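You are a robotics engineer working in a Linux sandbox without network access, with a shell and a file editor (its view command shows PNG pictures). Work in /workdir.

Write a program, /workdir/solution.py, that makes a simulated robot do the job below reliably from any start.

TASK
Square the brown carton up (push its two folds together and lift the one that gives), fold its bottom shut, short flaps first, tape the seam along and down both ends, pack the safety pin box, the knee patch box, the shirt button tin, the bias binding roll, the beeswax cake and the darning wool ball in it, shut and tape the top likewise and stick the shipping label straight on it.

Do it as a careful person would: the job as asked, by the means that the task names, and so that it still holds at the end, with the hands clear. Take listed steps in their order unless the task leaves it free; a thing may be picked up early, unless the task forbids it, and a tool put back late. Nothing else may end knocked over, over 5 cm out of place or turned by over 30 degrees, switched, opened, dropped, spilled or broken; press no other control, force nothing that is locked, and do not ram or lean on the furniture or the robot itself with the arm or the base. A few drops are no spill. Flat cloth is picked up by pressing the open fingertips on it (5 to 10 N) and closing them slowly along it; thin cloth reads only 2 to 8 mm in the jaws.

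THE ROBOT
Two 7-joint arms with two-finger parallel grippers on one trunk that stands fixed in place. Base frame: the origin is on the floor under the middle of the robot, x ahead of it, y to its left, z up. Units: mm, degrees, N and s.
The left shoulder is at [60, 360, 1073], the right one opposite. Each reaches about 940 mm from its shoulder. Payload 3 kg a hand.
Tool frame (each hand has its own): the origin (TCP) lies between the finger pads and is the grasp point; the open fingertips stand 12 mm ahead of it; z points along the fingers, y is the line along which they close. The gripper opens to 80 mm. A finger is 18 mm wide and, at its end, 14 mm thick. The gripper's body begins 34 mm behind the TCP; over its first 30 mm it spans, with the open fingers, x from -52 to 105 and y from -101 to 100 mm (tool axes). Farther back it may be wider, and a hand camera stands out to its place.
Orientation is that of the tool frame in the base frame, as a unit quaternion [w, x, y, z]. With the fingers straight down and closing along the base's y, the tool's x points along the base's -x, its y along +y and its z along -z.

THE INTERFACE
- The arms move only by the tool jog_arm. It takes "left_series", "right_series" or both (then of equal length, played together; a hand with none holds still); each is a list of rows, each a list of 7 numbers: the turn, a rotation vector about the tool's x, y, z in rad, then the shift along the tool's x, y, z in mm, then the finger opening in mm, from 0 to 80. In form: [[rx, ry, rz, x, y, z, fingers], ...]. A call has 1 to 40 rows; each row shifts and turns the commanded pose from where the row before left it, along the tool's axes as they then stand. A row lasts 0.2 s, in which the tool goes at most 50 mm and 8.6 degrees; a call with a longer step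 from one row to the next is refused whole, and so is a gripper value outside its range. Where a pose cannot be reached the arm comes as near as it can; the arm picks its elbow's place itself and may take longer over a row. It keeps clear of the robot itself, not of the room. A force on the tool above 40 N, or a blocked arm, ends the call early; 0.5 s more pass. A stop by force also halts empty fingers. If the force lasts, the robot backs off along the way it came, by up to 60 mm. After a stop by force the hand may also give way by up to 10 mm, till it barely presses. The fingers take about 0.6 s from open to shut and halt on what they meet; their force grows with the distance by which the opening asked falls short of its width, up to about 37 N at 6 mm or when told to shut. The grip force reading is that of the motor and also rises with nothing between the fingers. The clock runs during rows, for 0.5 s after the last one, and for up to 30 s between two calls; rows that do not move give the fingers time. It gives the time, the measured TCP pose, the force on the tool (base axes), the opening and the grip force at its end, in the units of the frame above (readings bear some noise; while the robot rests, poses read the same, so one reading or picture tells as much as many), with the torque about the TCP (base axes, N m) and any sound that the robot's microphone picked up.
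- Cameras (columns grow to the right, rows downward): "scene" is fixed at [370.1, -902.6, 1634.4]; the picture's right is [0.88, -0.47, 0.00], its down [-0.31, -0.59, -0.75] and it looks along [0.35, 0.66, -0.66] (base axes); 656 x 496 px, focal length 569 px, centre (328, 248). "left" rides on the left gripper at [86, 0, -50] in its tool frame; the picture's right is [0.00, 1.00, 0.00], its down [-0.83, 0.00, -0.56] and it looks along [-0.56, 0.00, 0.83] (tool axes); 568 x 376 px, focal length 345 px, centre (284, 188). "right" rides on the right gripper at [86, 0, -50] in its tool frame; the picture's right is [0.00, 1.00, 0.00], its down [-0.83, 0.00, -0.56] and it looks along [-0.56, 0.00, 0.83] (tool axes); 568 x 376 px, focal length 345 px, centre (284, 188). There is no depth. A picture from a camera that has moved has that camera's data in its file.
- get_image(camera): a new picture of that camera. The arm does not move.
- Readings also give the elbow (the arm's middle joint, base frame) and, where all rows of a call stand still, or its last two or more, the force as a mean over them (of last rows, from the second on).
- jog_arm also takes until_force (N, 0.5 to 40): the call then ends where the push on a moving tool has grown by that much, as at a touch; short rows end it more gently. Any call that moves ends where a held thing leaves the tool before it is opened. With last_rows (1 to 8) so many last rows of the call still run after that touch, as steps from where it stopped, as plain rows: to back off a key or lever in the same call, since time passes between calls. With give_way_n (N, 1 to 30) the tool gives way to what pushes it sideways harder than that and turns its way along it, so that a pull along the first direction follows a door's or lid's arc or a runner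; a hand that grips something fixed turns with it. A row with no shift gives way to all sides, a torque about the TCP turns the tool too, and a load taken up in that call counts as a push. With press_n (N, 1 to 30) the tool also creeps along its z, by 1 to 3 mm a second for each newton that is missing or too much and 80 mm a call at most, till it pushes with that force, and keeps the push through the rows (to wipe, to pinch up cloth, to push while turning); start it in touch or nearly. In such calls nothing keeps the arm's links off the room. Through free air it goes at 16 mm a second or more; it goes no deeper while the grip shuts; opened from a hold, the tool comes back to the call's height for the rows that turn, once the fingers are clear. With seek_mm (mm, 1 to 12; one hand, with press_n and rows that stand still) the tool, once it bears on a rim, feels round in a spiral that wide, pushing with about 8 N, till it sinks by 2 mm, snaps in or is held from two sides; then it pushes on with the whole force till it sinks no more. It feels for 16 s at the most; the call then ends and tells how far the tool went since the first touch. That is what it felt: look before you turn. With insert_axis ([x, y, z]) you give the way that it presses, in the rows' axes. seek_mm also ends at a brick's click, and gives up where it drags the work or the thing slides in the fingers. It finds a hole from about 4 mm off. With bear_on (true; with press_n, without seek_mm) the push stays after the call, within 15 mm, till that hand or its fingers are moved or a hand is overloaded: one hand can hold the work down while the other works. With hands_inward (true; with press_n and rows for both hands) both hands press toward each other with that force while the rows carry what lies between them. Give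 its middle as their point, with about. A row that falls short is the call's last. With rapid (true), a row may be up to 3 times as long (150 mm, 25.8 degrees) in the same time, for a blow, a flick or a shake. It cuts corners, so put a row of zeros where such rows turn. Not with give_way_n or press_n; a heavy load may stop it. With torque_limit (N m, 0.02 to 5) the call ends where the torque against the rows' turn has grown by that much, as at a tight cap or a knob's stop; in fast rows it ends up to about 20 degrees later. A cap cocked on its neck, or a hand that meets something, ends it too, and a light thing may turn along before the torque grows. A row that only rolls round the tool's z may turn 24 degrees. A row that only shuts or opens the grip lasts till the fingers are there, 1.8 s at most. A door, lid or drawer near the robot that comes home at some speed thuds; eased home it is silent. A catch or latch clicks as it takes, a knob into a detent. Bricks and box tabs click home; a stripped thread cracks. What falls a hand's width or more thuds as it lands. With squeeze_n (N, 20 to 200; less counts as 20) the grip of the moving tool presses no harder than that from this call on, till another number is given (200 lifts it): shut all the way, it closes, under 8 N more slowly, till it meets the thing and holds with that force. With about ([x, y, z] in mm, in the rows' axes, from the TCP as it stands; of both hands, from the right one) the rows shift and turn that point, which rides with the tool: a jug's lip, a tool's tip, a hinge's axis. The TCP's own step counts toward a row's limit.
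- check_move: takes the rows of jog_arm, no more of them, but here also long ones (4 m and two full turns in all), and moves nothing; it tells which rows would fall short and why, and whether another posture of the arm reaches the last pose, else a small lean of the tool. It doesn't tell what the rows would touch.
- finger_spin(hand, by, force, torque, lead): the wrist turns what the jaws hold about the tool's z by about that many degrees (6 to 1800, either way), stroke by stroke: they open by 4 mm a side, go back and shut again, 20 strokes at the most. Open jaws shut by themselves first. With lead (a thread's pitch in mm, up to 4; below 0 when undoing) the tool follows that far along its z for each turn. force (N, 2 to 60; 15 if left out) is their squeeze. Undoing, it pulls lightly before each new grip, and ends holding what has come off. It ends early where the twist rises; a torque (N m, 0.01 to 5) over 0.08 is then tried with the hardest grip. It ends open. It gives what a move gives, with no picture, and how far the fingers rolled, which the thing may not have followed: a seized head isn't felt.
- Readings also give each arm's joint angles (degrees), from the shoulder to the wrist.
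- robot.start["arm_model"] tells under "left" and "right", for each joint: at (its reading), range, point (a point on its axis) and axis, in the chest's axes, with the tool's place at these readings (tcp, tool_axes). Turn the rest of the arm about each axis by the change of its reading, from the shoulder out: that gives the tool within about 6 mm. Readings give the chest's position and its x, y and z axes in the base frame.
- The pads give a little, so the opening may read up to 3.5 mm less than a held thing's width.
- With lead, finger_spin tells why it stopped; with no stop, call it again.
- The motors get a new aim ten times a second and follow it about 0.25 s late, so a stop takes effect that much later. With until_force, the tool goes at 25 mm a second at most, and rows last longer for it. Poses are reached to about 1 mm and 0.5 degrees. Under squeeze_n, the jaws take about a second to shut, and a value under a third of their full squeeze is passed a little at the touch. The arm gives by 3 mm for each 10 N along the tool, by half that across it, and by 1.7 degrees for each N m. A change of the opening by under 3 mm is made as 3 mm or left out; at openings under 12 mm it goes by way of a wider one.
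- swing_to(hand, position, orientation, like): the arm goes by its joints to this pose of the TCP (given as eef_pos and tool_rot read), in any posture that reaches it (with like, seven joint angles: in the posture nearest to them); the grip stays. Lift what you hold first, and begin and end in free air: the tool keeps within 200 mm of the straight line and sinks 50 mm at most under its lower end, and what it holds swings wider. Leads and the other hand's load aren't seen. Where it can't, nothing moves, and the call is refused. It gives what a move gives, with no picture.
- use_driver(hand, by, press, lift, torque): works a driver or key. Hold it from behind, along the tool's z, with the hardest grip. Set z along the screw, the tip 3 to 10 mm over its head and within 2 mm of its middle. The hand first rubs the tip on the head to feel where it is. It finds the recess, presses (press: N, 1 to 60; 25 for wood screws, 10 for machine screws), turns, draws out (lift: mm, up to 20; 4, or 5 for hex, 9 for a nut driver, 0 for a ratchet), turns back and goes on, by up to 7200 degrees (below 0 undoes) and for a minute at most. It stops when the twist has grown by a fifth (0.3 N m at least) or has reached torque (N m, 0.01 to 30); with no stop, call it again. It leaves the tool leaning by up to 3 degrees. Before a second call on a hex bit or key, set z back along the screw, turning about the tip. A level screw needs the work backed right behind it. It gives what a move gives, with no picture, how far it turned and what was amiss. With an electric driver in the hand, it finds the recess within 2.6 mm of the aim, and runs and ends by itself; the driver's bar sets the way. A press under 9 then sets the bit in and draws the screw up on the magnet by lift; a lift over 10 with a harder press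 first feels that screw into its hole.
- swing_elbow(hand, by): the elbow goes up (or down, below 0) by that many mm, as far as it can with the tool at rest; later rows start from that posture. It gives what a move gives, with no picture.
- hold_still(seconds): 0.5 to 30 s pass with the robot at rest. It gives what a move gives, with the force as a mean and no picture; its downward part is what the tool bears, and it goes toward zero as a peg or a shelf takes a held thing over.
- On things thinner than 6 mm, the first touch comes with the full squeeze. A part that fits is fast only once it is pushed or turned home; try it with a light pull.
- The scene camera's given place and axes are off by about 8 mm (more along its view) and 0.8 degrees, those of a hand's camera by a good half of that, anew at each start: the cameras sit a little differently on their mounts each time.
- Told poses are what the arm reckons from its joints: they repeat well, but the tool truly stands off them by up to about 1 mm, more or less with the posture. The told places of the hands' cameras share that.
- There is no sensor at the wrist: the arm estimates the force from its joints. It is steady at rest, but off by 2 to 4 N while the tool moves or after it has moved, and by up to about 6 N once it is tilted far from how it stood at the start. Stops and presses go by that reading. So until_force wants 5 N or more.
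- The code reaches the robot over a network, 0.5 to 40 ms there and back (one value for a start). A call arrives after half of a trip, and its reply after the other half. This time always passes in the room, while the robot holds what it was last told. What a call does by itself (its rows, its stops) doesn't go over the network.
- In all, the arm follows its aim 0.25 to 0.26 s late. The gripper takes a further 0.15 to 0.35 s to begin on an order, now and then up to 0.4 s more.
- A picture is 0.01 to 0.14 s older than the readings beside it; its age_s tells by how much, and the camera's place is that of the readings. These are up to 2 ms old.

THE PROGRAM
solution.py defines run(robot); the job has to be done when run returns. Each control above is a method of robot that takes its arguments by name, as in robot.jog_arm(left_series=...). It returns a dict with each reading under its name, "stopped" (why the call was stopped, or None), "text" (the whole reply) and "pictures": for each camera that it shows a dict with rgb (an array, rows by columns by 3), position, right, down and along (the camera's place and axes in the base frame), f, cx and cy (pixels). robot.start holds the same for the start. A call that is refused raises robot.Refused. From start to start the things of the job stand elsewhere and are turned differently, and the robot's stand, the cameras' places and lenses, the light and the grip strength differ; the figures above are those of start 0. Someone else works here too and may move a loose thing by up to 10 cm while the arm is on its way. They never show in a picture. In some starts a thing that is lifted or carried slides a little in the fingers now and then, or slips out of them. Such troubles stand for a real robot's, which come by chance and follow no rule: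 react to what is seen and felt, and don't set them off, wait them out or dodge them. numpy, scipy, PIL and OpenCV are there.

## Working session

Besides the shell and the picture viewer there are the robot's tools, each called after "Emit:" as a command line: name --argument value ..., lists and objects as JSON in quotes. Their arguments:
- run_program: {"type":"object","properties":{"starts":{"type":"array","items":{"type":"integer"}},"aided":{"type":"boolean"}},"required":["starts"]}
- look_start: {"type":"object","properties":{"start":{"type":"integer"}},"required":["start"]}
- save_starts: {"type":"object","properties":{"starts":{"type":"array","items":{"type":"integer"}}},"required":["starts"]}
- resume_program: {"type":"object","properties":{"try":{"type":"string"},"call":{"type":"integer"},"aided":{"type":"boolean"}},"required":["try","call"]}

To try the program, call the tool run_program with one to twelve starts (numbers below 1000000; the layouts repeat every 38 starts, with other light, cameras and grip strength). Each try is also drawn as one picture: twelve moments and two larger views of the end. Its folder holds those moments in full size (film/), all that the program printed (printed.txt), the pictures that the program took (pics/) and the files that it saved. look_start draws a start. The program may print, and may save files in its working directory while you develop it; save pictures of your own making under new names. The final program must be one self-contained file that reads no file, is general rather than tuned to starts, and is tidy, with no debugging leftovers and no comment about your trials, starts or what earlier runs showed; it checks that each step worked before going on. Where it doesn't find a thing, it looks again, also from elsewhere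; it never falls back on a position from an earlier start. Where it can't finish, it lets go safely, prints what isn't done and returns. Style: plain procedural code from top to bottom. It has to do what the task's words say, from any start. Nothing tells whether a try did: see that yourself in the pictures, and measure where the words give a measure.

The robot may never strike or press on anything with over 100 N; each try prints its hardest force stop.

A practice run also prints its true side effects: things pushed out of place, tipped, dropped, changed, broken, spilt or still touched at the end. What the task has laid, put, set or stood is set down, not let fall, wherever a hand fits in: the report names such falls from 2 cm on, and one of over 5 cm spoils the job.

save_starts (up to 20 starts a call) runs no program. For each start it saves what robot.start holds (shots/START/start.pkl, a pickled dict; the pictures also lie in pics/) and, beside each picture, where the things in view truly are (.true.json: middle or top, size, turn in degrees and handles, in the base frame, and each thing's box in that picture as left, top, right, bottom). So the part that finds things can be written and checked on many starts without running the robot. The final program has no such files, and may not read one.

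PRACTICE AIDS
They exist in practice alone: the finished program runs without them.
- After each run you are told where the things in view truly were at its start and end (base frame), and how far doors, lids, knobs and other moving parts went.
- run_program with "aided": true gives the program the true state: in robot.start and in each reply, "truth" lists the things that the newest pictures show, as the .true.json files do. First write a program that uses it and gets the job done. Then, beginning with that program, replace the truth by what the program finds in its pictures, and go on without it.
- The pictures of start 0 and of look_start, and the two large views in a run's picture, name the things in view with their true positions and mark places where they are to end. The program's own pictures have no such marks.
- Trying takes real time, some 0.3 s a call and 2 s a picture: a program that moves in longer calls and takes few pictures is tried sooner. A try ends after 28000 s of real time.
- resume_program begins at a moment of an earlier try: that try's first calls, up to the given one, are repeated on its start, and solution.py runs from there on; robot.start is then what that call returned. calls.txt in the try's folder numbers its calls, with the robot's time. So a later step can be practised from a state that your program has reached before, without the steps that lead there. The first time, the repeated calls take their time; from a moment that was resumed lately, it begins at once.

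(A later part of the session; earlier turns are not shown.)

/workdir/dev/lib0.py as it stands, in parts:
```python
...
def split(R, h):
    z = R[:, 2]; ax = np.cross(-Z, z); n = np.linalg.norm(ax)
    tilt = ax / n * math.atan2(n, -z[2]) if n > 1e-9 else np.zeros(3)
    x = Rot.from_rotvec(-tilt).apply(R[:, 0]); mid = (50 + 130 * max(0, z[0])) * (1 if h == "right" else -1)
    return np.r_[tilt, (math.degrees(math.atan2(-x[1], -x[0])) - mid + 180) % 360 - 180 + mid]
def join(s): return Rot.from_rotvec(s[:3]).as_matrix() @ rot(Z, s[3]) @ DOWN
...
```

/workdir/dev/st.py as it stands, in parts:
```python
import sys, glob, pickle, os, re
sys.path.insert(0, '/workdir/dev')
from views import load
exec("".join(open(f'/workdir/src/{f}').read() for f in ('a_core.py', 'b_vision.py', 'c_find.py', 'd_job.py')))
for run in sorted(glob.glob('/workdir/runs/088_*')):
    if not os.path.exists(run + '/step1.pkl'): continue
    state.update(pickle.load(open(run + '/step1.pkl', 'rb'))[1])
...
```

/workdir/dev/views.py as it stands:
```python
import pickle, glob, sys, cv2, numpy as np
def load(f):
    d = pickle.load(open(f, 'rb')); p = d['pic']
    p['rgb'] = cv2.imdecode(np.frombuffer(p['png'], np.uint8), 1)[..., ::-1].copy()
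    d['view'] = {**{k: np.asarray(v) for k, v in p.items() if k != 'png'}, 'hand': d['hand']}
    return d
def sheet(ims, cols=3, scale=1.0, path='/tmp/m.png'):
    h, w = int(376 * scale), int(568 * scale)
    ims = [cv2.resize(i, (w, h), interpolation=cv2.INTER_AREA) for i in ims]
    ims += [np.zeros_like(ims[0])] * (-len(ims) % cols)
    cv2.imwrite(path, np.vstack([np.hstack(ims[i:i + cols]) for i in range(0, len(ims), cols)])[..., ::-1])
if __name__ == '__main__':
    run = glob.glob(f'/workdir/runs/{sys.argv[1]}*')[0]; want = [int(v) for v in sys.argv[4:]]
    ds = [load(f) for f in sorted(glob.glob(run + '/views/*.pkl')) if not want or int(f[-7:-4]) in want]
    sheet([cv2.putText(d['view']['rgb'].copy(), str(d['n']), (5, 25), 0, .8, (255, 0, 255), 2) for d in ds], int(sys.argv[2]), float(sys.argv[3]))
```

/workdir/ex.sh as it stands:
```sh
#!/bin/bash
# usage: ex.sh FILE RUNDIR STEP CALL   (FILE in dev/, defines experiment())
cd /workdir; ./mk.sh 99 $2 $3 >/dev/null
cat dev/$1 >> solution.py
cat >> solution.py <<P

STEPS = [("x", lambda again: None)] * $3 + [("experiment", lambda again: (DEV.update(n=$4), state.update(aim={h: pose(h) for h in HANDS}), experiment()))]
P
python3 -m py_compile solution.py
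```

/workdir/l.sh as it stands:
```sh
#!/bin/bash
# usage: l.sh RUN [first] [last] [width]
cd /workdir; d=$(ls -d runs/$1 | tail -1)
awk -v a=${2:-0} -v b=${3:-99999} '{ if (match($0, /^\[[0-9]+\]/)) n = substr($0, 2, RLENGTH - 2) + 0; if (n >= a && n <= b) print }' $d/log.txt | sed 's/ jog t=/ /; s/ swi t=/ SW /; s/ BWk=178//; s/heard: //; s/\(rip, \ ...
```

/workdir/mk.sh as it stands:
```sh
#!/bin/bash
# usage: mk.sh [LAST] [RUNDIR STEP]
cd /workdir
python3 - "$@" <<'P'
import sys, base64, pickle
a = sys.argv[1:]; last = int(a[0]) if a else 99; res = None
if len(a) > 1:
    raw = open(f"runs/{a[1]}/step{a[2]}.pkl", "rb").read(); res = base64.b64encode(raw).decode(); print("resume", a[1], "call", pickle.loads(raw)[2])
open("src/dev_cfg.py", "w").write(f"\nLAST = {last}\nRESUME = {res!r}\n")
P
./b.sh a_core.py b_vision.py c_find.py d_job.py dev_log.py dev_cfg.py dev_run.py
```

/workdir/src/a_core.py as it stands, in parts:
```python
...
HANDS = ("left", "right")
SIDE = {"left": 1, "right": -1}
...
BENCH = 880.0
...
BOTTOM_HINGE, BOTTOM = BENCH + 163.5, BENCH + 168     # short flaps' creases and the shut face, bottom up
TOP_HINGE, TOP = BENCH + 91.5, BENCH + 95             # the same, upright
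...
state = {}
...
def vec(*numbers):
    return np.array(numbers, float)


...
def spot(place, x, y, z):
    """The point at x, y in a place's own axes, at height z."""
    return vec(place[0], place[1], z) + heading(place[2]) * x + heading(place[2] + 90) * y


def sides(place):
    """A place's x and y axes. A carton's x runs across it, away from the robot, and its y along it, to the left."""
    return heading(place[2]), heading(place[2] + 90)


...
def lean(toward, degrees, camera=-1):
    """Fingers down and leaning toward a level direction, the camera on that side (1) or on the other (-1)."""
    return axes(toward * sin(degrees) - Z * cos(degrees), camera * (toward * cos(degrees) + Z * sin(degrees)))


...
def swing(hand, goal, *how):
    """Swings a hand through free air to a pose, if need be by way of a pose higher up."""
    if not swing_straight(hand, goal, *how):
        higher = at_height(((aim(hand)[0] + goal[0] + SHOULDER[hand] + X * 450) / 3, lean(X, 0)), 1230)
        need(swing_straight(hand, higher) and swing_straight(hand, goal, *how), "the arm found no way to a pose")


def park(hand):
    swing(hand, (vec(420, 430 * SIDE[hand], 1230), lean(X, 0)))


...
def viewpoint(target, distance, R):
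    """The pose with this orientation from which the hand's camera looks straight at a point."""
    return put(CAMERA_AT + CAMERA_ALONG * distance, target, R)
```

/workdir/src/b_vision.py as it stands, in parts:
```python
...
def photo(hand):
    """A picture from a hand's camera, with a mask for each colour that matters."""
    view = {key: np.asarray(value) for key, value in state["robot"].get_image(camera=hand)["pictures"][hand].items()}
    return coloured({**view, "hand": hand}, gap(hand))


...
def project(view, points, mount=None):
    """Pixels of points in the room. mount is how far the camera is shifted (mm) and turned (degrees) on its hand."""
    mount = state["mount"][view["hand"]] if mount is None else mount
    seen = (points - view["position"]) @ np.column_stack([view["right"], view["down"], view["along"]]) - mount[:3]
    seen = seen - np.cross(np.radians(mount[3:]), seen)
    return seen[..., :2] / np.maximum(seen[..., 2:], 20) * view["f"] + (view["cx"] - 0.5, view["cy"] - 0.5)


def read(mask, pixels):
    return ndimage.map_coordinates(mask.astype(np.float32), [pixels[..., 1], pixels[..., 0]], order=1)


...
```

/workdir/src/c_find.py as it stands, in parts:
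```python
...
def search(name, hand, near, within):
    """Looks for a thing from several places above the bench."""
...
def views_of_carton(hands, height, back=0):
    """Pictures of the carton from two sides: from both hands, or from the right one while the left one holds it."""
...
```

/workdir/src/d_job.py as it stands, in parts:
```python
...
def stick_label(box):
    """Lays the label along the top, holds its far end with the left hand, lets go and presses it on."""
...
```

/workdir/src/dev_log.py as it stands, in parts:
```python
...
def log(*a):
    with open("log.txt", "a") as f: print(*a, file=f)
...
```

View /tmp/m.png

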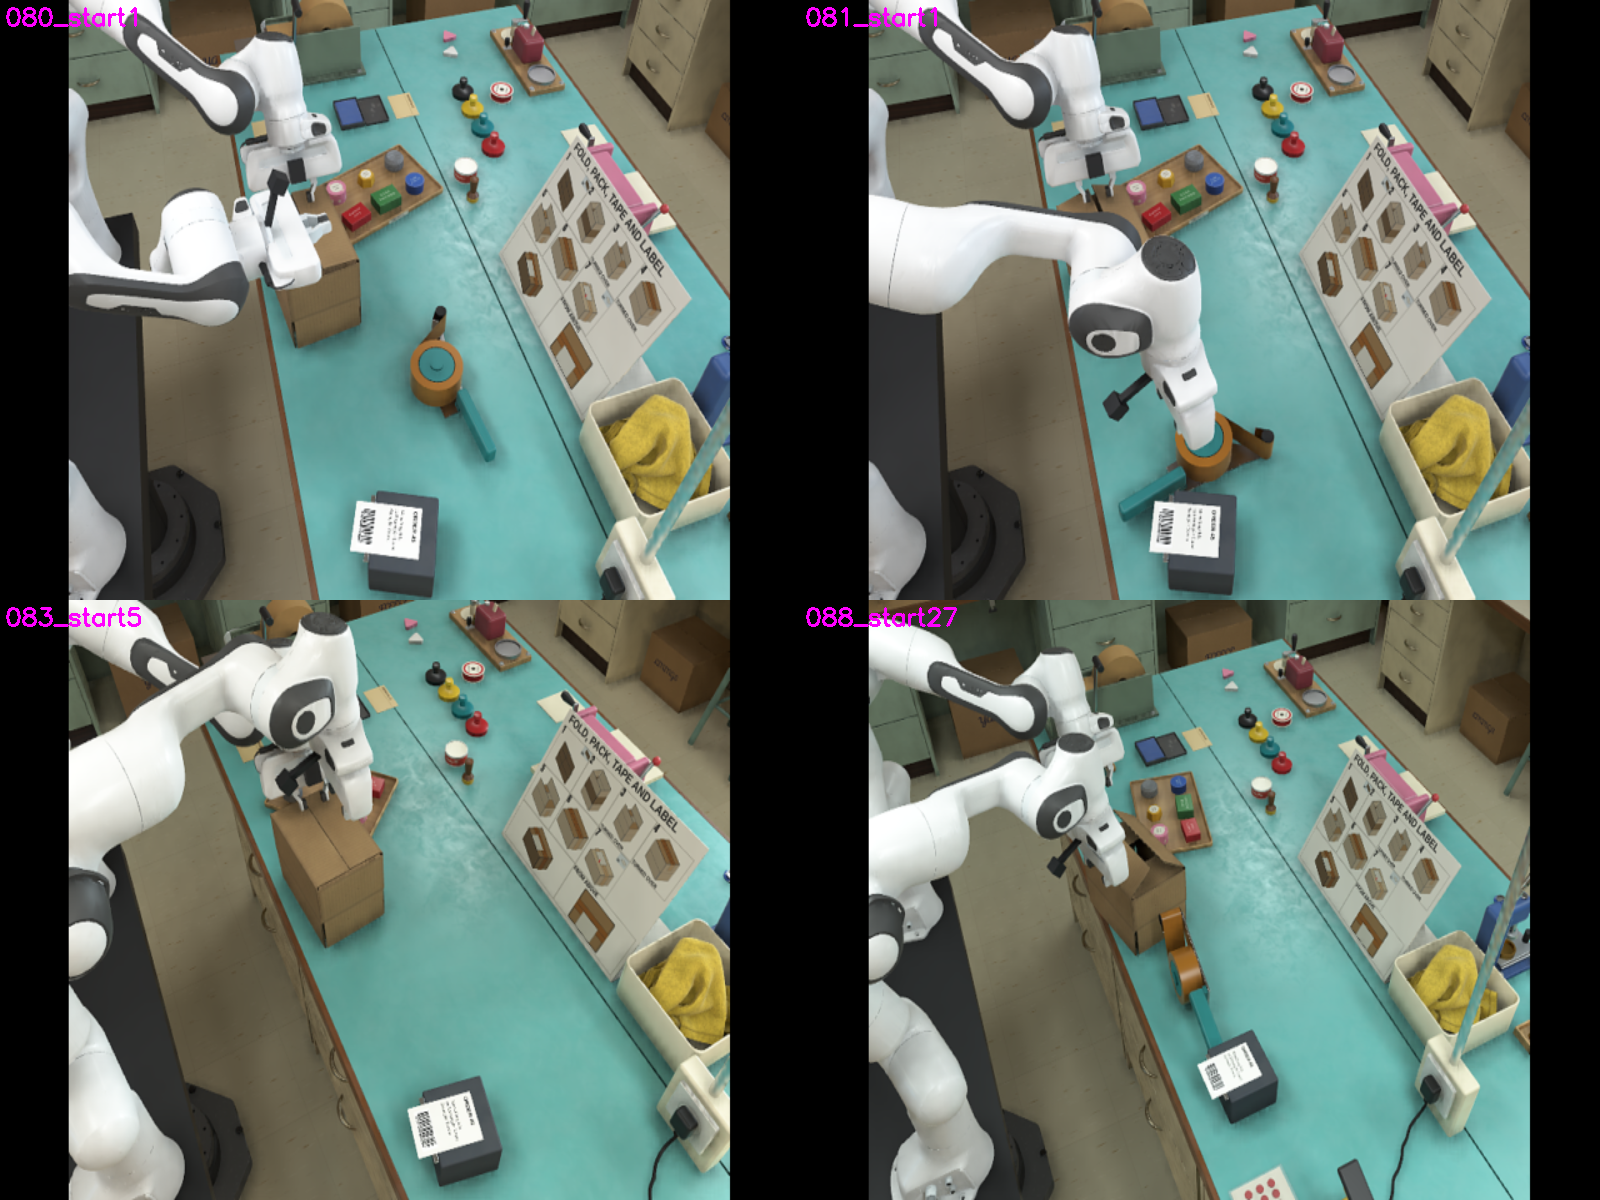

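```bash
cd /workdir; cat > dev/e49.py <<'E'


def experiment():
    box = vec(605.5, -12.5, 6.6); state["box"] = box
    state["opening"].update(right=0, left=20)
    globals()["lay_label"] = lambda goal: goal
    stick_label(box)
    across, along = sides(box)
    for hand in HANDS:
        out = along * SIDE[hand]
        for deg, d in ((35, 230), (15, 230)):
            swing(hand, viewpoint(spot(box, 0, 113 * SIDE[hand], BENCH + 50), d, lean(-out, deg + 34, 1)))
            photo(hand)
        park(hand)
    views_of_carton(HANDS, 50)
E
./ex.sh e49.py 088_start6 14 376; python3 dev/taping.py 088 | cut -c1-220
```

```text
8_start0 fit error across/along [2. 1.]: -142,1191(0,0) P-132,1191(-2,-1) P-129,1190(-3,0) P-127,1191(-1,-2) P-127,1190(-4,-1) -114,1248(-2,1)rr P-101,1250(-2,7)r P-101,1250(-2,8) -80,1250(-2,6)r -79,1250(-1,8) 233,1190(
8_start0 fit error across/along [ 0. -3.]: -146,1117(0,0) P-135,1118(1,0) P-131,1118(1,-0) P-127,1117(-1,1) P-125,1118(-2,-1) P-124,1118(-3,-0)r P-122,1117(-3,1)rS P-120,1117(-4,0) -108,1177(-1,6)rrrS P-96,1177(-2,8) -75
_start16 fit error across/along [-0.  1.]: -143,1189(0,0) P-132,1190(0,-0) P-128,1190(0,-1) P-125,1189(-2,-1) P-124,1190(-4,-1) -114,1247(-3,2)rrr P-100,1250(-1,8) -79,1250(-1,8)r 233,1190(1,7)rrrrrr 291,1086(2,4)r 318,1
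_start16 fit error across/along [-1. -3.]: -148,1118(0,0) P-137,1118(-0,0) P-133,1117(-0,1) P-130,1118(1,1) P-126,1117(-1,2)r P-124,1118(-3,1)rS P-123,1118(-4,1) P-123,1118(-4,1) -108,1177(-1,7)rr P-96,1177(-1,8) -74,117
_start17 fit error across/along [0. 2.]: -143,1190(0,0) P-132,1190(-1,2) P-129,1190(0,1) P-125,1190(-2,2) P-123,1190(-3,1) P-123,1191(-4,1) -112,1249(-4,4)rrr P-97,1252(-1,12) P-96,1252(-0,10) -76,1252(-0,9)r -75,1252(1,
_start20 fit error across/along [1. 2.]: -143,1191(0,0) P-131,1191(1,0) P-128,1190(-1,-0) P-126,1191(-4,0) -115,1248(-2,0)rr P-102,1250(-1,5)r P-101,1250(-0,6) P-101,1250(-1,9) -80,1250(-2,10)r -80,1250(-0,10) 233,1189(-
_start20 fit error across/along [-0. -1.]: -144,1117(0,0) P-134,1117(-0,1) P-130,1117(0,1) P-127,1117(-1,1) P-124,1117(-3,1) P-124,1117(-3,1)r P-122,1117(-4,1) -111,1176(-3,5)rrS P-100,1176(-6,4) P-100,1176(-6,6) P-100,1
_start24 fit error across/along [2. 0.]: -144,1190(0,0) P-133,1191(-2,0) P-131,1190(-1,-0) P-128,1190(-2,0) P-127,1190(-4,1) P-125,1190(-4,0) -115,1248(-3,4)rrr P-102,1250(-1,8) -81,1250(-1,8)r 232,1190(-1,7)rrrrr 290,10
_start24 fit error across/along [-0. -4.]: -148,1117(0,0) P-137,1117(0,1) P-134,1117(-1,1) P-130,1117(-1,0) P-128,1117(-2,0) P-126,1117(-3,0) P-125,1117(-5,0) -113,1175(-1,2)rr P-101,1175(-1,5) P-101,1175(-1,8) -80,1175(
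_start27 fit error across/along [-0.  1.]: 
8_start3 fit error across/along [-0.  1.]: -144,1191(0,0) P-133,1192(-1,1) P-129,1191(-1,2) P-126,1191(-4,2) -115,1249(-3,2)rr P-103,1250(-3,10)r -80,1250(-3,6)r 231,1190(-1,5)rrrrr 289,1088(-2,4)r 316,1075(-1,0) P311,10
8_start3 fit error across/along [-1. -4.]: -148,1118(0,0) P-136,1118(0,0) P-133,1118(0,0) P-129,1118(-1,0) P-127,1117(-3,1) P-126,1117(-3,0) P-125,1118(-4,1)r -112,1176(0,3)rr P-100,1176(-1,3) P-100,1176(-1,7) -78,1176(-
_start31 fit error across/along [1. 1.]: -143,1190(0,0) P-132,1190(-0,-1) P-129,1190(-2,1) P-126,1190(-4,1) P-126,1191(-4,2) -114,1248(-2,1)rrr P-102,1250(-1,5) P-102,1250(-1,8) -80,1250(-0,9)r -80,1250(-1,10) 233,1188(1
_start31 fit error across/along [ 1. -2.]: -147,1117(0,0) P-136,1117(0,2) P-132,1118(0,2) P-128,1117(-2,1) P-126,1117(-3,2)r P-125,1117(-4,2) -113,1175(-2,4)r P-100,1175(-2,5)r P-100,1175(-2,8) -79,1175(-1,9)r -79,1175(-
_start33 fit error across/along [2. 2.]: -142,1190(0,0) P-132,1190(1,1) P-128,1190(-0,1) P-125,1190(-2,1) P-124,1190(-3,0) P-122,1190(-4,0) -109,1249(-1,6)rrr P-96,1249(-1,10) -76,1249(-1,9)r 237,1188(-1,6)rrrrrr 295,108
_start33 fit error across/along [ 1. -1.]: -145,1116(0,0) P-134,1118(-0,-3) P-130,1118(-0,-3) P-127,1117(-3,-3) P-126,1117(-4,-2) P-125,1117(-4,-3) -114,1175(-3,3)rr P-101,1176(-4,5) P-101,1176(-3,5) P-101,1176(-3,7) -81
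8_start6 fit error across/along [-1.  1.]: -143,1190(0,0) P-131,1190(-2,1) P-130,1190(-0,-0) P-126,1190(-2,-0) P-124,1190(-4,-1) -114,1248(-3,2)rr P-102,1251(-2,8) -80,1251(-2,8)r 231,1190(-0,6)rrrrr 287,1087(-1,6)r 318,
8_start6 fit error across/along [-2. -2.]: -147,1117(0,0) P-136,1118(-0,0) P-131,1118(-1,0) P-129,1117(0,0) P-125,1118(-1,0)r P-123,1117(-4,1) P-123,1118(-5,1) -113,1176(-3,4)rrrS P-100,1177(-2,8) -78,1177(-2,8)r 234,111
8_start9 fit error across/along [0. 0.]: -144,1190(0,0) P-134,1191(1,-1) P-130,1191(-1,-1) P-126,1191(-1,-1) P-124,1191(-3,-1) P-124,1191(-4,-0) -111,1250(-2,2)rrr P-99,1252(-1,6) P-99,1251(-0,7) -78,1252(-1,10)r -76,125
8_start9 fit error across/along [-1. -2.]: -146,1117(0,0) P-135,1118(2,-1) P-131,1118(1,-1) P-128,1118(0,-0) P-124,1118(-3,0)r P-123,1118(-4,1) -111,1177(-4,5)rrS P-98,1178(-1,7) P-97,1178(-1,9) -77,1178(-2,9)r -77,1178(
```

Emit:
resume_program --try "088_start6" --call 376 --aided true

```text
start 6: the program ran to its end; ended at 844 s after 22 calls; force stops 0; side effects: none; picture: runs/090_start6/film.png
truly, at the start (base frame, mm): brown carton middle [658.0, 21.0, 882.0], turned -81.0 degrees; safety pin box middle [857.0, 322.0, 896.0], turned 176.0 degrees; brown carton inside top [619.0, 14.0, 958.0], turned -81.0 degrees; knee patch box middle [765.0, 335.0, 898.0], turned 168.0 degrees; shirt button tin middle [674.0, 348.0, 897.0], turned 176.0 degrees; bias binding roll middle [844.0, 230.0, 899.0], turned 168.0 degrees; beeswax cake middle [753.0, 243.0, 896.0], turned 176.0 degrees; darning wool ball middle [661.0, 256.0, 901.0], turned 168.0 degrees; shipping label middle [691.0, -504.0, 955.0], turned -88.0 degrees; order tray middle [759.0, 289.0, 887.0], turned 172.0 degrees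; brown carton back bottom flap middle [599.0, -141.0, 891.0], turned to 0.0 degrees (shut 90.0, open 0.0); brown carton front bottom flap middle [575.0, 7.0, 882.0], turned to 0.0 degrees (shut 90.0, open 0.0); brown carton left bottom flap middle [573.0, 42.0, 888.0], turned to 0.0 degrees (shut 90.0, open 0.0); brown carton left wall middle [652.0, 55.0, 888.0], turned to 2.0 degrees (shut 90.0, open 0.0); brown carton back wall middle [682.0, -127.0, 891.0], turned to 178.0 degrees (shut 90.0, open 0.0); brown carton left top flap middle [731.0, 68.0, 888.0], turned to 0.0 degrees (shut 90.0, open 0.0)
truly, at the end (base frame, mm): brown carton middle [684.0, -7.0, 927.0], turned -83.0 degrees; shipping label middle [606.0, -14.0, 975.0], turned 7.0 degrees; brown carton left top flap middle [599.0, 57.0, 969.0], turned to 90.0 degrees (shut 90.0, open 0.0); brown carton right top flap middle [616.0, -89.0, 969.0], turned to 90.0 degrees (shut 90.0, open 0.0); brown carton back top flap middle [569.0, -21.0, 973.0], turned to 90.3 degrees (shut 90.0, open 0.0); brown carton left wall middle [594.0, 95.0, 927.0], turned to 89.9 degrees (shut 90.0, open 0.0); brown carton right wall middle [621.0, -127.0, 927.0], turned to 89.9 degrees (shut 90.0, open 0.0); brown carton back wall middle [531.0, -25.0, 927.0], turned to 90.1 degrees (shut 90.0, open 0.0); brown carton front top flap middle [646.0, -11.0, 973.0], turned to 90.3 degrees (shut 90.0, open 0.0); teal tape gun middle [709.0, -340.0, 909.0], turned -3.0 degrees
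truly, parts that move: brown carton back bottom flap turns from 90 (shut) to 0 (open) degrees: 0 at the start, 0 to 0 on the way, 0 at the end; brown carton front bottom flap turns from 90 (shut) to 0 (open) degrees: 0 at the start, 0 to 0 on the way, 0 at the end; brown carton left bottom flap turns from 90 (shut) to 0 (open) degrees: 0 at the start, 0 to 0 on the way, 0 at the end; brown carton left wall turns from 90 (shut) to 0 (open) degrees: 2 at the start, 2 to 89.9 on the way, 89.9 at the end; brown carton back wall turns from 90 (shut) to 0 (open) degrees: 178 at the start, 90.1 to 178 on the way, 90.1 at the end; brown carton left top flap turns from 90 (shut) to 0 (open) degrees: 0 at the start, 0 to 90 on the way, 90 at the end; brown carton right top flap turns from 90 (shut) to 0 (open) degrees: 90 at the start, 90 to 90 on the way, 90 at the end; brown carton back top flap turns from 90 (shut) to 0 (open) degrees: 90.3 at the start, 90.3 to 90.3 on the way, 90.3 at the end
ALL DONE
```

```bash
cd /workdir; sed 's/ C\[[^<]*//' runs/090_start6/log.txt | cut -c1-200; python3 dev/views.py 090_start6 3 1
```

```text
==== 14 experiment call 358 cpu 0 [605.9 -14.1   6.7]
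[377] stick_label:1322 jog t=801 |l 600,30,998.1 F=0.5,-0.5,1.6 g=29.9
[378] stick_label:1323 jog t=802 |l 600,30,989.9 F=-3.0,-0.5,17.8 g=29.9
[379] stick_label:1324 jog t=804 |l 600,30,989.9 F=-3.1,-0.5,17.8 g=29.9 |r 609,-49,1008.8 F=-1.8,-1.7,-1.0 g=16.4
[380] stick_label:1325 jog t=806 |l 600,30,989.9 F=-3.0,-0.4,17.6 g=29.9 |r 614,-84,1008.1 F=-0.9,0.1,-2.0 g=16.4
[381] stick_label:1326 jog t=810 |l 600,30,989.9 F=-3.7,0.1,18.2 g=29.9 |r 555,-269,1146.5 F=-1.8,-1.7,-3.2 g=16.4
[382] stick_label:1327 jog t=818 |l 606,-19,992.3 F=-0.3,-2.4,-0.7 g=29.9
[383] stick_label:1327 jog t=824 |l 611,-64,996.1 F=1.0,0.0,-0.5 g=29.9
[384] stick_label:1328 jog t=826 |l 596,80,1188.1 F=1.6,-1.6,0.6 g=29.9
[385] experiment:1555 swi t=829 |l 579,215,1020.4 F=1.2,-3.8,-1.2 g=29.9 q=-1,6,-2,131,79,72,46
[386] experiment:1556 photo left
[387] experiment:1555 swi t=831 |l 584,176,1055.2 F=1.1,-2.3,-0.6 g=29.9 q=6,-0,3,129,62,56,66
[388] experiment:1556 photo left
[389] park:305 swi t=834 |l 420,430,1229.6 F=0.1,1.0,0.6 g=29.9 q=-10,-34,-0,128,-0,86,-11
[390] experiment:1555 swi t=836 |r 632,-239,1021.1 F=0.5,0.5,-2.9 g=16.4 q=-7,20,0,111,66,85,47
[391] experiment:1556 photo right
[392] experiment:1555 swi t=837 |r 627,-202,1054.6 F=0.5,0.2,-2.7 g=16.4 q=1,11,1,113,52,72,61
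[393] experiment:1556 photo right
[394] park:305 swi t=840 |r 420,-430,1230.1 F=0.3,-1.9,-1.6 g=16.4 q=-11,-34,-0,128,-0,86,-11
[395] views_of_carton:669 swi t=842 |l 473,145,1203.6 F=1.0,-0.1,0.5 g=29.9 q=25,-23,1,125,5,68,-25
[396] views_of_carton:669 swi t=844 |r 473,-171,1203.7 F=0.7,-0.1,-1.2 g=16.4 q=22,-25,1,127,5,69,-28
[397] views_of_carton:671 photo left
[398] views_of_carton:671 photo right
```

View /tmp/m.png

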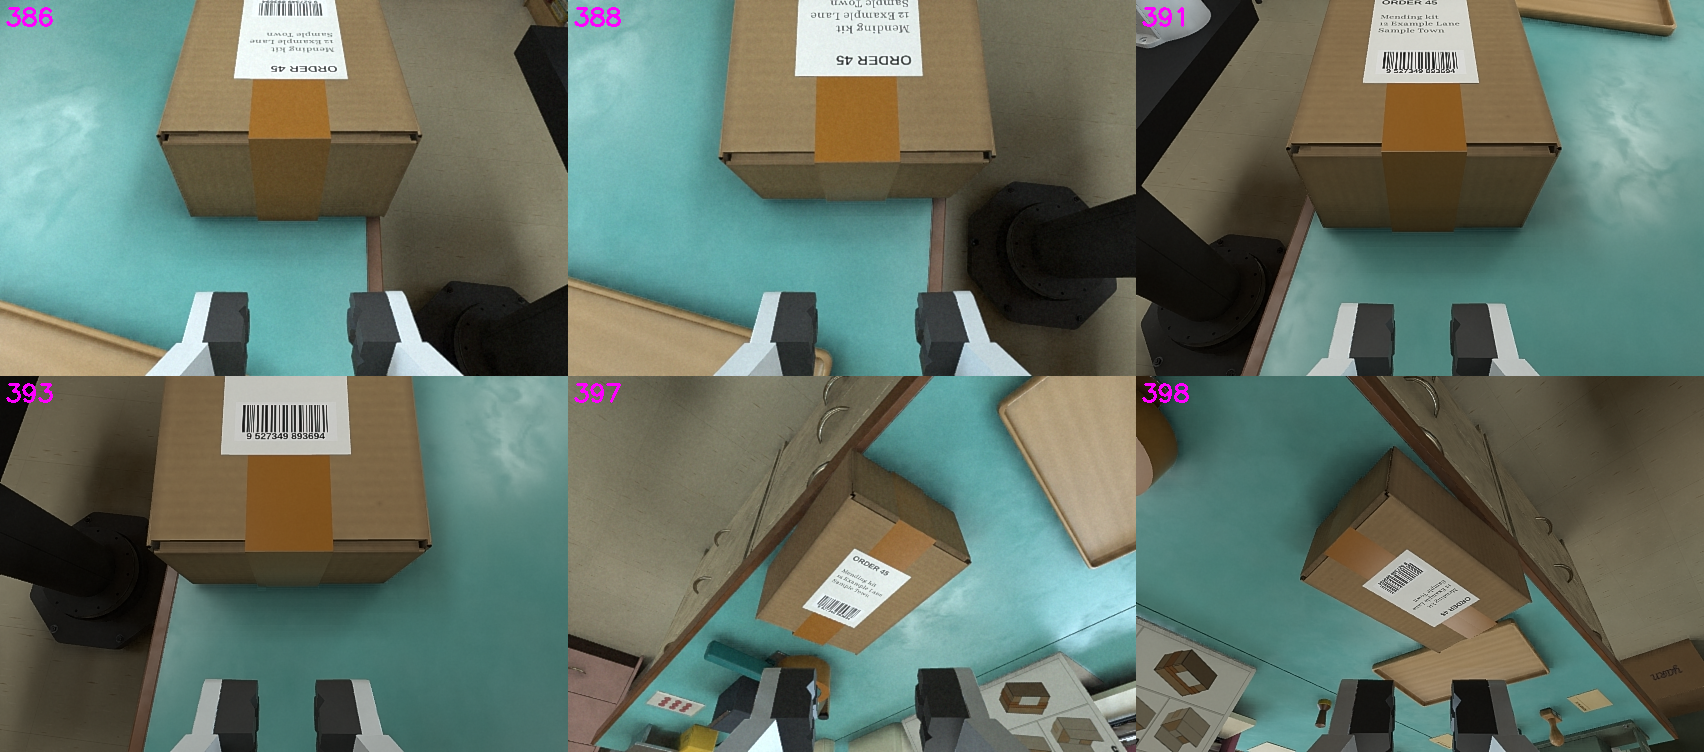

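```bash
cd /workdir; for s in 0 3 6 9 16 20 24 31 33; do echo "== $s"; awk '/==== 13/,/==== 14/' runs/088_start$s/log.txt | grep "heard" | sed 's/^\[\([0-9]*\)\] \([a-z_]*:[0-9]*\).*|r \([^ ]*\) \(F=[^ ]*\).*<heard: \([^>]*\)>.*/\1 \2 \3 \5/; s/rip/r/g; s/snap/SNAP/g; s/, //g; s/run_tape:/rt/; s/press:1103/P/' | awk '{printf "%s@%s:%s  ", $2, substr($3, index($3, ",") + 1), $4} END {print ""}'; done; echo; for s in 0 3 6 9 16; do echo "== $s"; awk '/==== 4/,/==== 5/' runs/088_start$s/log.txt | grep "heard" | sed 's/^\[\([0-9]*\)\] \([a-z_]*:[0-9]*\).*|r \([^ ]*\) \(F=[^ ]*\).*<heard: \([^>]*\)>.*/\1 \2 \3 \5/; s/rip/r/g; s/snap/SNAP/g; s/, //g; s/run_tape:/rt/; s/press:1103/P/' | awk '{printf "%s@%s:%s  ", $2, substr($3, index($3, ",") + 1), $4} END {print ""}'; done; ./l.sh 088_start20 355 372 200 | sed 's/ C\[/ C[/'
```

```text
== 0
P@-175,1117.7:r  P@-173,1116.9:SNAPr  rt1114@-159,1176.9:SNAPrrr  rt1118@-126,1176.8:r  rt1123@187,1117.2:rrrrrr  P@260,1004.4:r  P@250,1013.9:r  P@236,1022.1:rSNAPr  rt1139@219,1202.2:SNAP  
== 3
P@-137,1117.8:r  rt1114@-124,1175.6:rr  rt1118@-90,1175.7:r  rt1123@219,1116.0:rrrrrr  rt1125@277,1013.8:r  P@294,1004.6:r  P@271,1021.2:rSNAPr  rt1139@254,1201.1:SNAP  
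== 6
P@-138,1118.0:r  rt1114@-124,1175.7:SNAPrrr  rt1118@-89,1177.1:r  rt1123@221,1117.0:rrrrrr  rt1125@278,1015.0:r  P@297,1004.2:r  P@287,1013.7:r  P@273,1021.9:rSNAPr  rt1139@257,1201.9:SNAP  
== 9
P@-138,1118.1:r  rt1114@-125,1177.3:SNAPrr  rt1118@-91,1178.3:r  rt1123@220,1117.1:rrrrrr  rt1125@278,1015.2:r  P@296,1005.2:r  P@272,1022.8:rSNAPr  rt1139@255,1203.0:SNAP  
== 16
P@-138,1117.2:r  P@-136,1117.6:SNAPr  rt1114@-121,1176.9:rr  rt1118@-87,1176.9:r  rt1123@222,1116.5:rrrrrr  P@296,1004.6:r  P@286,1013.7:r  P@273,1022.2:rSNAPr  rt1139@256,1202.4:SNAP  
== 20
P@-186,1116.9:r  rt1114@-173,1175.7:SNAPrr  rt1123@175,1113.4:rrr  rt1125@232,1011.6:r  P@240,1002.5:r  
== 24
rt1114@-127,1174.7:rr  rt1118@-94,1175.3:r  rt1123@218,1114.7:rrrrrr  rt1125@274,1013.3:r  P@292,1003.3:r  P@269,1020.4:rSNAPr  rt1139@251,1200.1:SNAP  
== 31
P@-224,1116.9:r  rt1114@-211,1174.8:r  P@-198,1175.1:r  rt1118@-177,1174.9:r  rt1123@136,1113.7:rrrrrr  rt1125@193,1012.7:r  P@210,1002.3:r  P@186,1019.6:rSNAPr  rt1139@170,1199.8:SNAP  
== 33
rt1114@-125,1174.7:rr  rt1118@-92,1175.4:r  rt1123@219,1114.3:rrrrrr  rt1125@276,1011.8:r  P@293,1002.7:r  P@270,1019.6:rSNAPr  rt1139@253,1199.7:SNAP  

== 0
rt1114@-170,1248.5:rr  P@-157,1249.7:r  rt1118@-136,1249.7:r  rt1123@175,1189.7:rrrrr  rt1125@232,1087.8:r  P@251,1077.5:r  P@228,1095.1:r  rt1139@210,1274.8:SNAP  
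== 3
rt1114@-135,1248.7:rr  P@-123,1250.2:r  rt1118@-101,1250.2:r  rt1123@204,1189.8:rrrrr  rt1125@261,1088.5:r  P@280,1078.8:r  P@271,1087.6:r  P@257,1095.8:r  rt1139@239,1275.9:SNAP  
== 6
rt1114@-129,1247.6:rr  rt1118@-94,1250.7:r  rt1123@212,1190.2:rrrrr  rt1125@268,1087.3:r  P@288,1077.6:r  P@265,1094.5:r  rt1139@247,1274.8:SNAP  
== 9
rt1114@-129,1249.7:rrr  rt1118@-96,1251.5:r  rt1123@211,1189.3:rrrrrr  rt1125@268,1086.9:r  P@285,1077.3:r  P@276,1086.3:r  P@262,1094.2:r  rt1139@246,1274.9:SNAP  
== 16
rt1114@-131,1247.2:rrr  rt1118@-97,1250.3:r  rt1123@210,1189.5:rrrrrr  rt1125@267,1086.5:r  P@286,1076.3:r  P@263,1093.1:r  rt1139@246,1274.0:SNAP  
[355] run_tape:1110 752 |l 592,14,988.8 F=0.4,-0.8,13.3 g=35.6 |r 585,-243,1202.3 F=1.6,-2.9,-5.0 g=22.0 TIGHT r j5=-156
[356] run_tape:1111 753 |l 592,14,988.8 F=1.3,-1.0,12.9 g=35.6 |r 584,-206,1117.4 F=2.0,-3.3,-5.3 g=22.0
[357] press:1103 754 |l 592,14,988.8 F=1.2,-1.4,13.1 g=35.6 |r 584,-196,1116.8 F=1.2,-3.5,-4.2 g=22.0
[358] press:1103 755 |l 592,14,988.8 F=0.2,-1.2,13.6 g=35.6 |r 584,-192,1116.9 F=1.0,-3.1,-4.2 g=22.0
[359] press:1103 756 |l 592,14,988.8 F=1.3,-0.9,12.8 g=35.6 |r 584,-189,1116.9 F=0.9,-4.1,-4.0 g=22.0
[360] press:1103 757 |l 592,14,988.8 F=1.4,-0.9,12.6 g=35.6 |r 584,-186,1117.1 F=0.9,-6.6,-4.3 g=22.0
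[361] press:1103 757 |l 592,14,988.8 F=1.0,-0.9,13.0 g=35.6 |r 584,-186,1116.9 F=1.8,-6.7,-4.5 g=22.0 <rip>
[362] press:1103 758 |l 592,14,988.8 F=1.1,-0.8,12.7 g=35.6 |r 584,-184,1117.2 F=1.7,-7.5,-4.3 g=22.0
[363] run_tape:1114 762 |l 592,14,988.8 F=0.8,-0.5,13.4 g=35.6 |r 584,-173,1175.7 F=0.7,-6.8,-0.7 g=22.0 <snap, rip, rip>
[364] press:1103 763 |l 592,14,988.8 F=1.5,-0.7,12.4 g=35.6 |r 583,-162,1176.2 F=0.8,-9.0,-1.0 g=22.9
[365] press:1103 764 |l 592,14,988.8 F=1.5,-0.7,12.8 g=35.6 |r 584,-162,1175.9 F=0.5,-9.0,0.5 g=22.9
[366] press:1103 764 |l 592,14,988.8 F=1.5,-1.0,12.7 g=35.6 |r 583,-162,1175.6 F=0.8,-8.7,2.7 g=22.9
[367] run_tape:1118 766 |l 592,14,988.8 F=1.4,-0.5,12.5 g=35.6 |r 583,-140,1174.0 F=2.7,-9.6,-2.3 g=24.8
[368] run_tape:1121 769 |l 705,450,1181.4 F=2.1,-2.1,0.2 g=36.3 C[670, -48, 927]/-88/90  <pin [631, -47, 894]/1/0> <patch [559, -51, 896]/-179/0> <button [632, -48, 917]/7/0> <binding [561, -50, 923]/
[369] run_tape:1122 SW 772 |l 705,450,1179.5 F=1.4,1.0,-0.7 g=36.3 q=-14,4,6,104,3,51,-10
[370] run_tape:1123 779 |r 571,175,1113.4 F=0.3,-3.0,-1.5 g=23.2 <rip+ rip> C[672, 17, 927]/-96/90  <pin [633, 23, 894]/-6/0> <patch [561, 29, 896]/173/0> <button [634, 23, 917]/0/0> <binding [563, 29
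[371] run_tape:1125 781 |r 569,232,1011.6 F=1.1,-1.5,-0.9 g=22.6 <rip> <order [738, 292, 887]/-85/0>
[372] run_tape:1127 785 |l 584,-48,1007.6 F=1.7,0.2,0.9 g=20.1
```

```bash
cd /workdir; cat > dev/walls.py <<'E'
import sys, glob, pickle, os, re
sys.path.insert(0, '/workdir/dev')
from views import load
exec("".join(open(f'/workdir/src/{f}').read() for f in ('a_core.py', 'b_vision.py', 'c_find.py', 'd_job.py')))
rows = []
for run in sorted(glob.glob('/workdir/runs/' + sys.argv[1] + '*')):
    if not os.path.exists(run + '/step1.pkl'): continue
    state.update(pickle.load(open(run + '/step1.pkl', 'rb'))[1]); txt = open(run + '/log.txt').read(); row = []
    for step, top in ((5, BOTTOM), (14, TOP)):
        m = re.search(rf'==== {step} .*?\[(\d+)\] views_of_carton:\d+ photo left.*?\[(\d+)\] views_of_carton:\d+ photo right.*?-> \[(.*?)\]', txt, re.S)
        if not m: row += [np.zeros((330, 240, 3), np.uint8)] * 2; continue
        box = np.array(m.group(3).split(), float)
        for n, s in ((m.group(1), 1), (m.group(2), -1)):
            v = load(f'{run}/views/{int(n):03d}.pkl')['view']
            b, h = np.meshgrid(np.arange(-40, 40, 1 / 3), np.arange(10, -100, -1 / 3))
            pts = spot(box, 0, 113.5 * s, top) + b[..., None] * sides(box)[0] + h[..., None] * Z
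            px = project(v, pts).astype(np.float32); im = cv2.remap(v['rgb'], px[..., 0], px[..., 1], cv2.INTER_LINEAR)
            im = im.astype(float); im = np.clip((im - im.mean((0, 1))) * 3 + 128, 0, 255).astype(np.uint8)
            for k in range(0, 100, 10): im[30 + 3 * k, :12] = 255
            row.append(cv2.putText(im, f"{run[-2:]} {step} {'L' if s > 0 else 'R'}", (15, 20), 0, .6, (255, 0, 255), 2))
    rows.append(np.hstack(row))
rows = [r for r in rows if r.any()]; rows += [rows[0] * 0] * (len(rows) % 2)
im = np.vstack([np.hstack(rows[i:i + 2]) for i in range(0, len(rows), 2)]); cv2.imwrite('/tmp/m.png', im[..., ::-1])
E
python3 dev/walls.py 088
```

```text
(no output)
```

View /tmp/m.png

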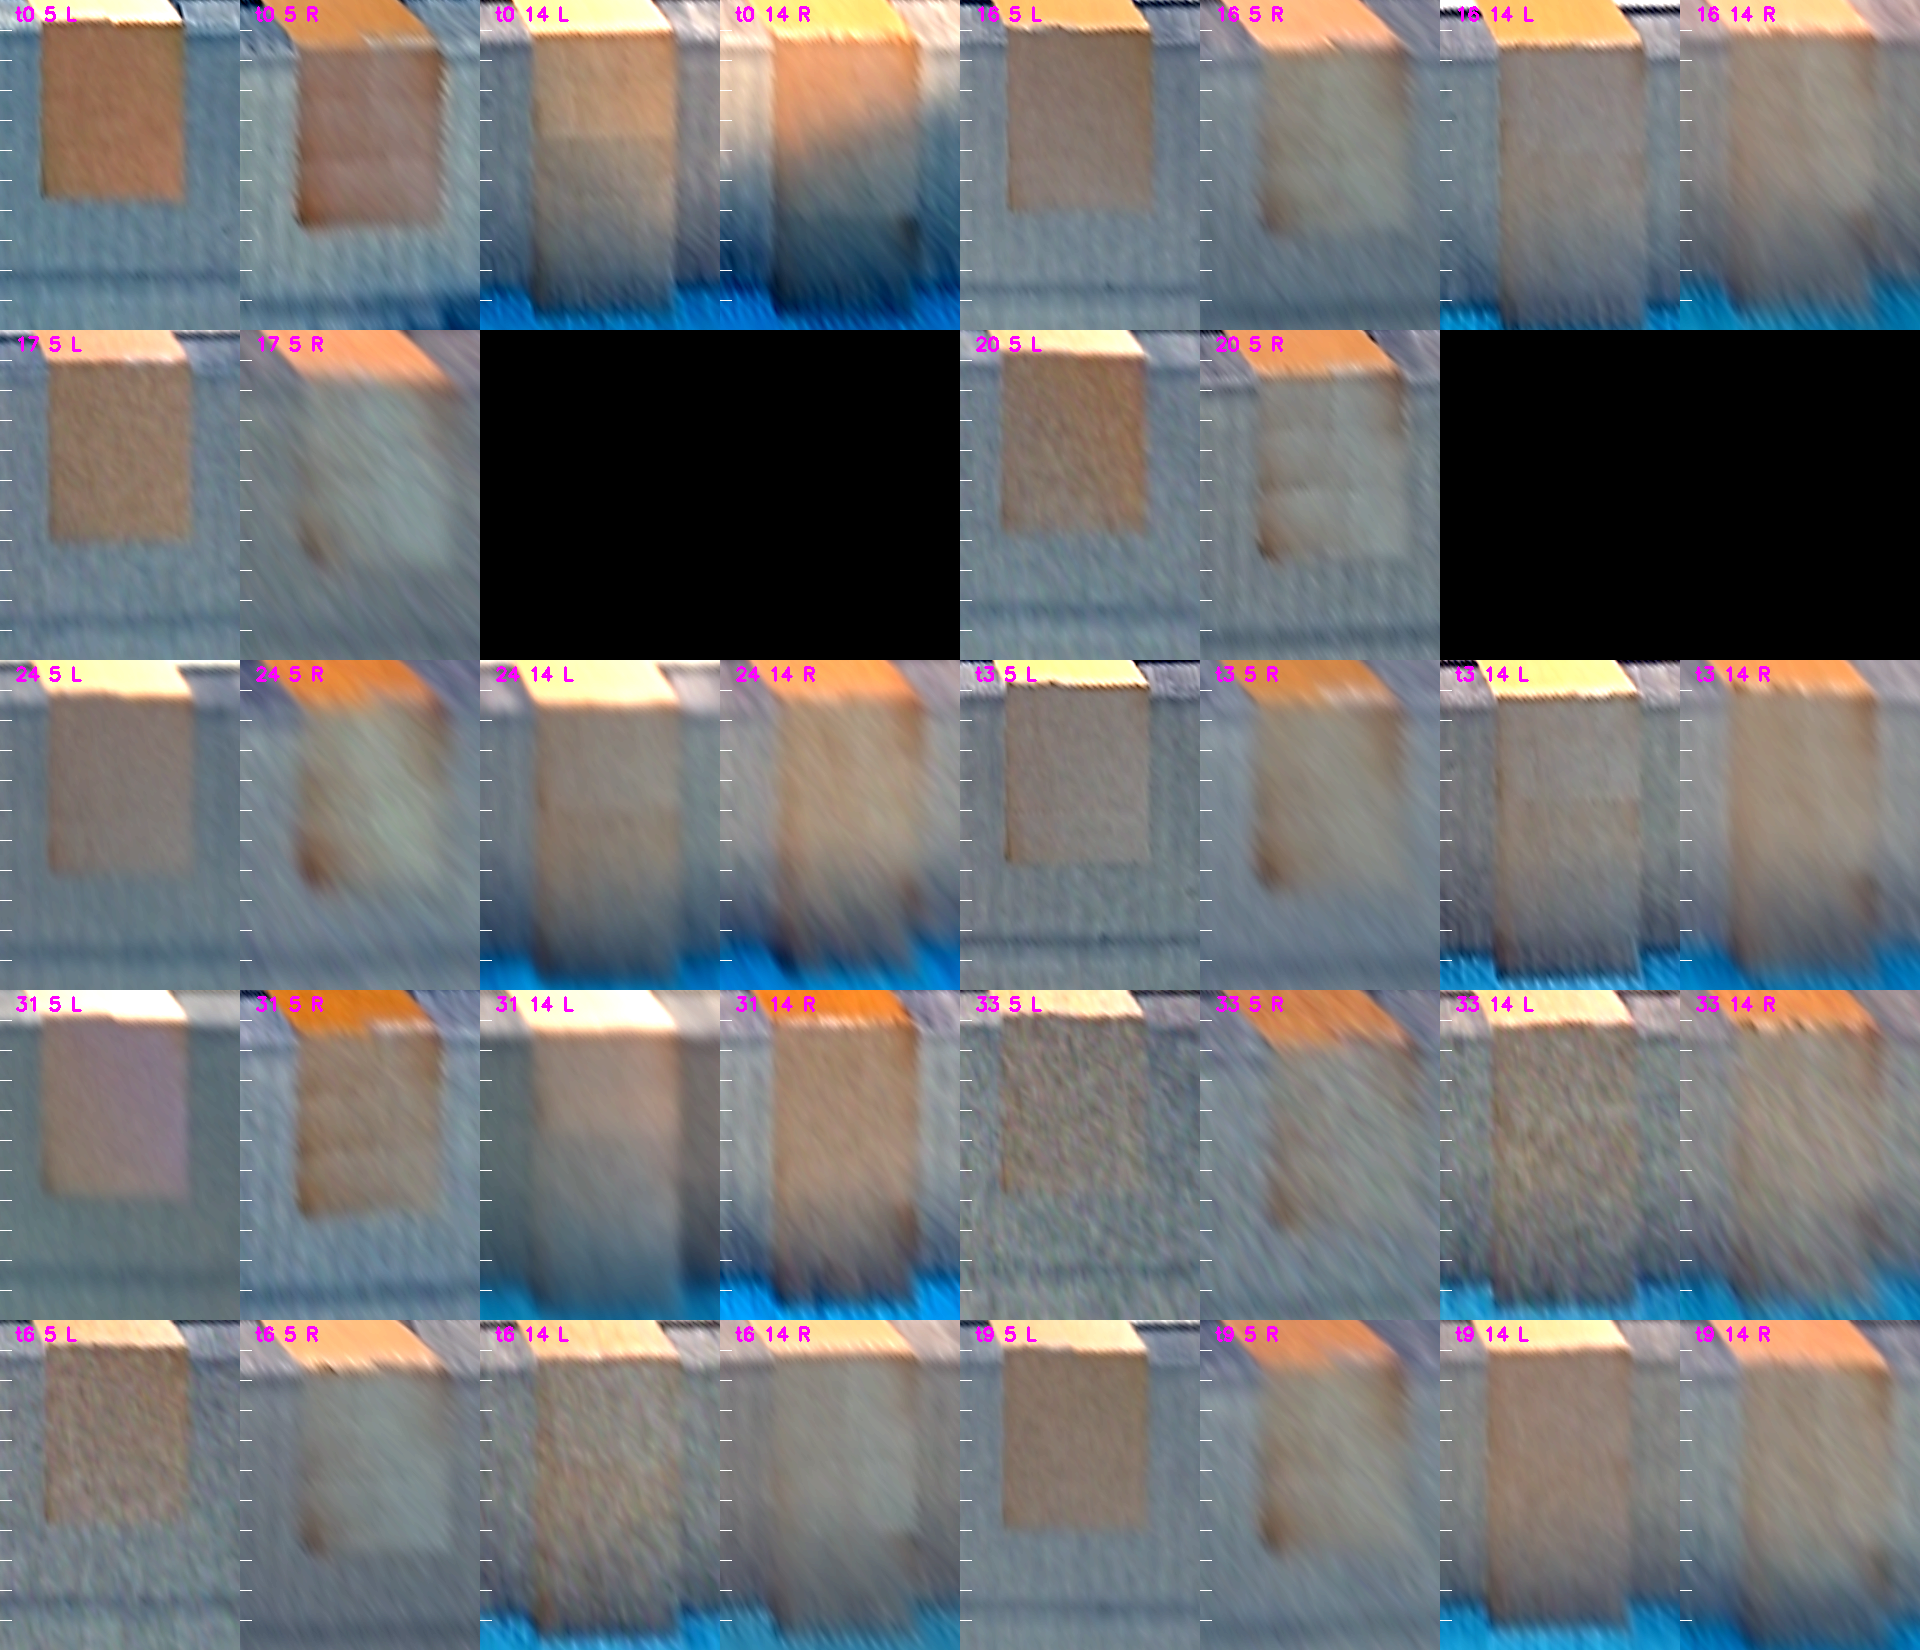

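```bash
cd /workdir; ls runs/088_start27/views | tail -22 | tr '\n' ' '; python3 dev/views.py 088_start27 4 0.8 $(ls runs/088_start27/views | sed 's/.pkl//' | awk '$1>105' | head -12); python3 - <<'E'
import pickle, glob
for f in sorted(glob.glob('/workdir/runs/088_start27/views/*.pkl')):
    d = pickle.load(open(f, 'rb'))
    if d['n'] > 105 and 'teal tape gun' in d['truth']: print(d['n'], d['truth']['teal tape gun'])
E
```

```text
068.pkl 096.pkl 098.pkl 100.pkl 109.pkl 111.pkl 113.pkl 120.pkl 122.pkl 124.pkl 130.pkl 132.pkl 134.pkl 140.pkl 142.pkl 144.pkl 150.pkl 152.pkl 154.pkl 159.pkl 160.pkl 161.pkl 
```

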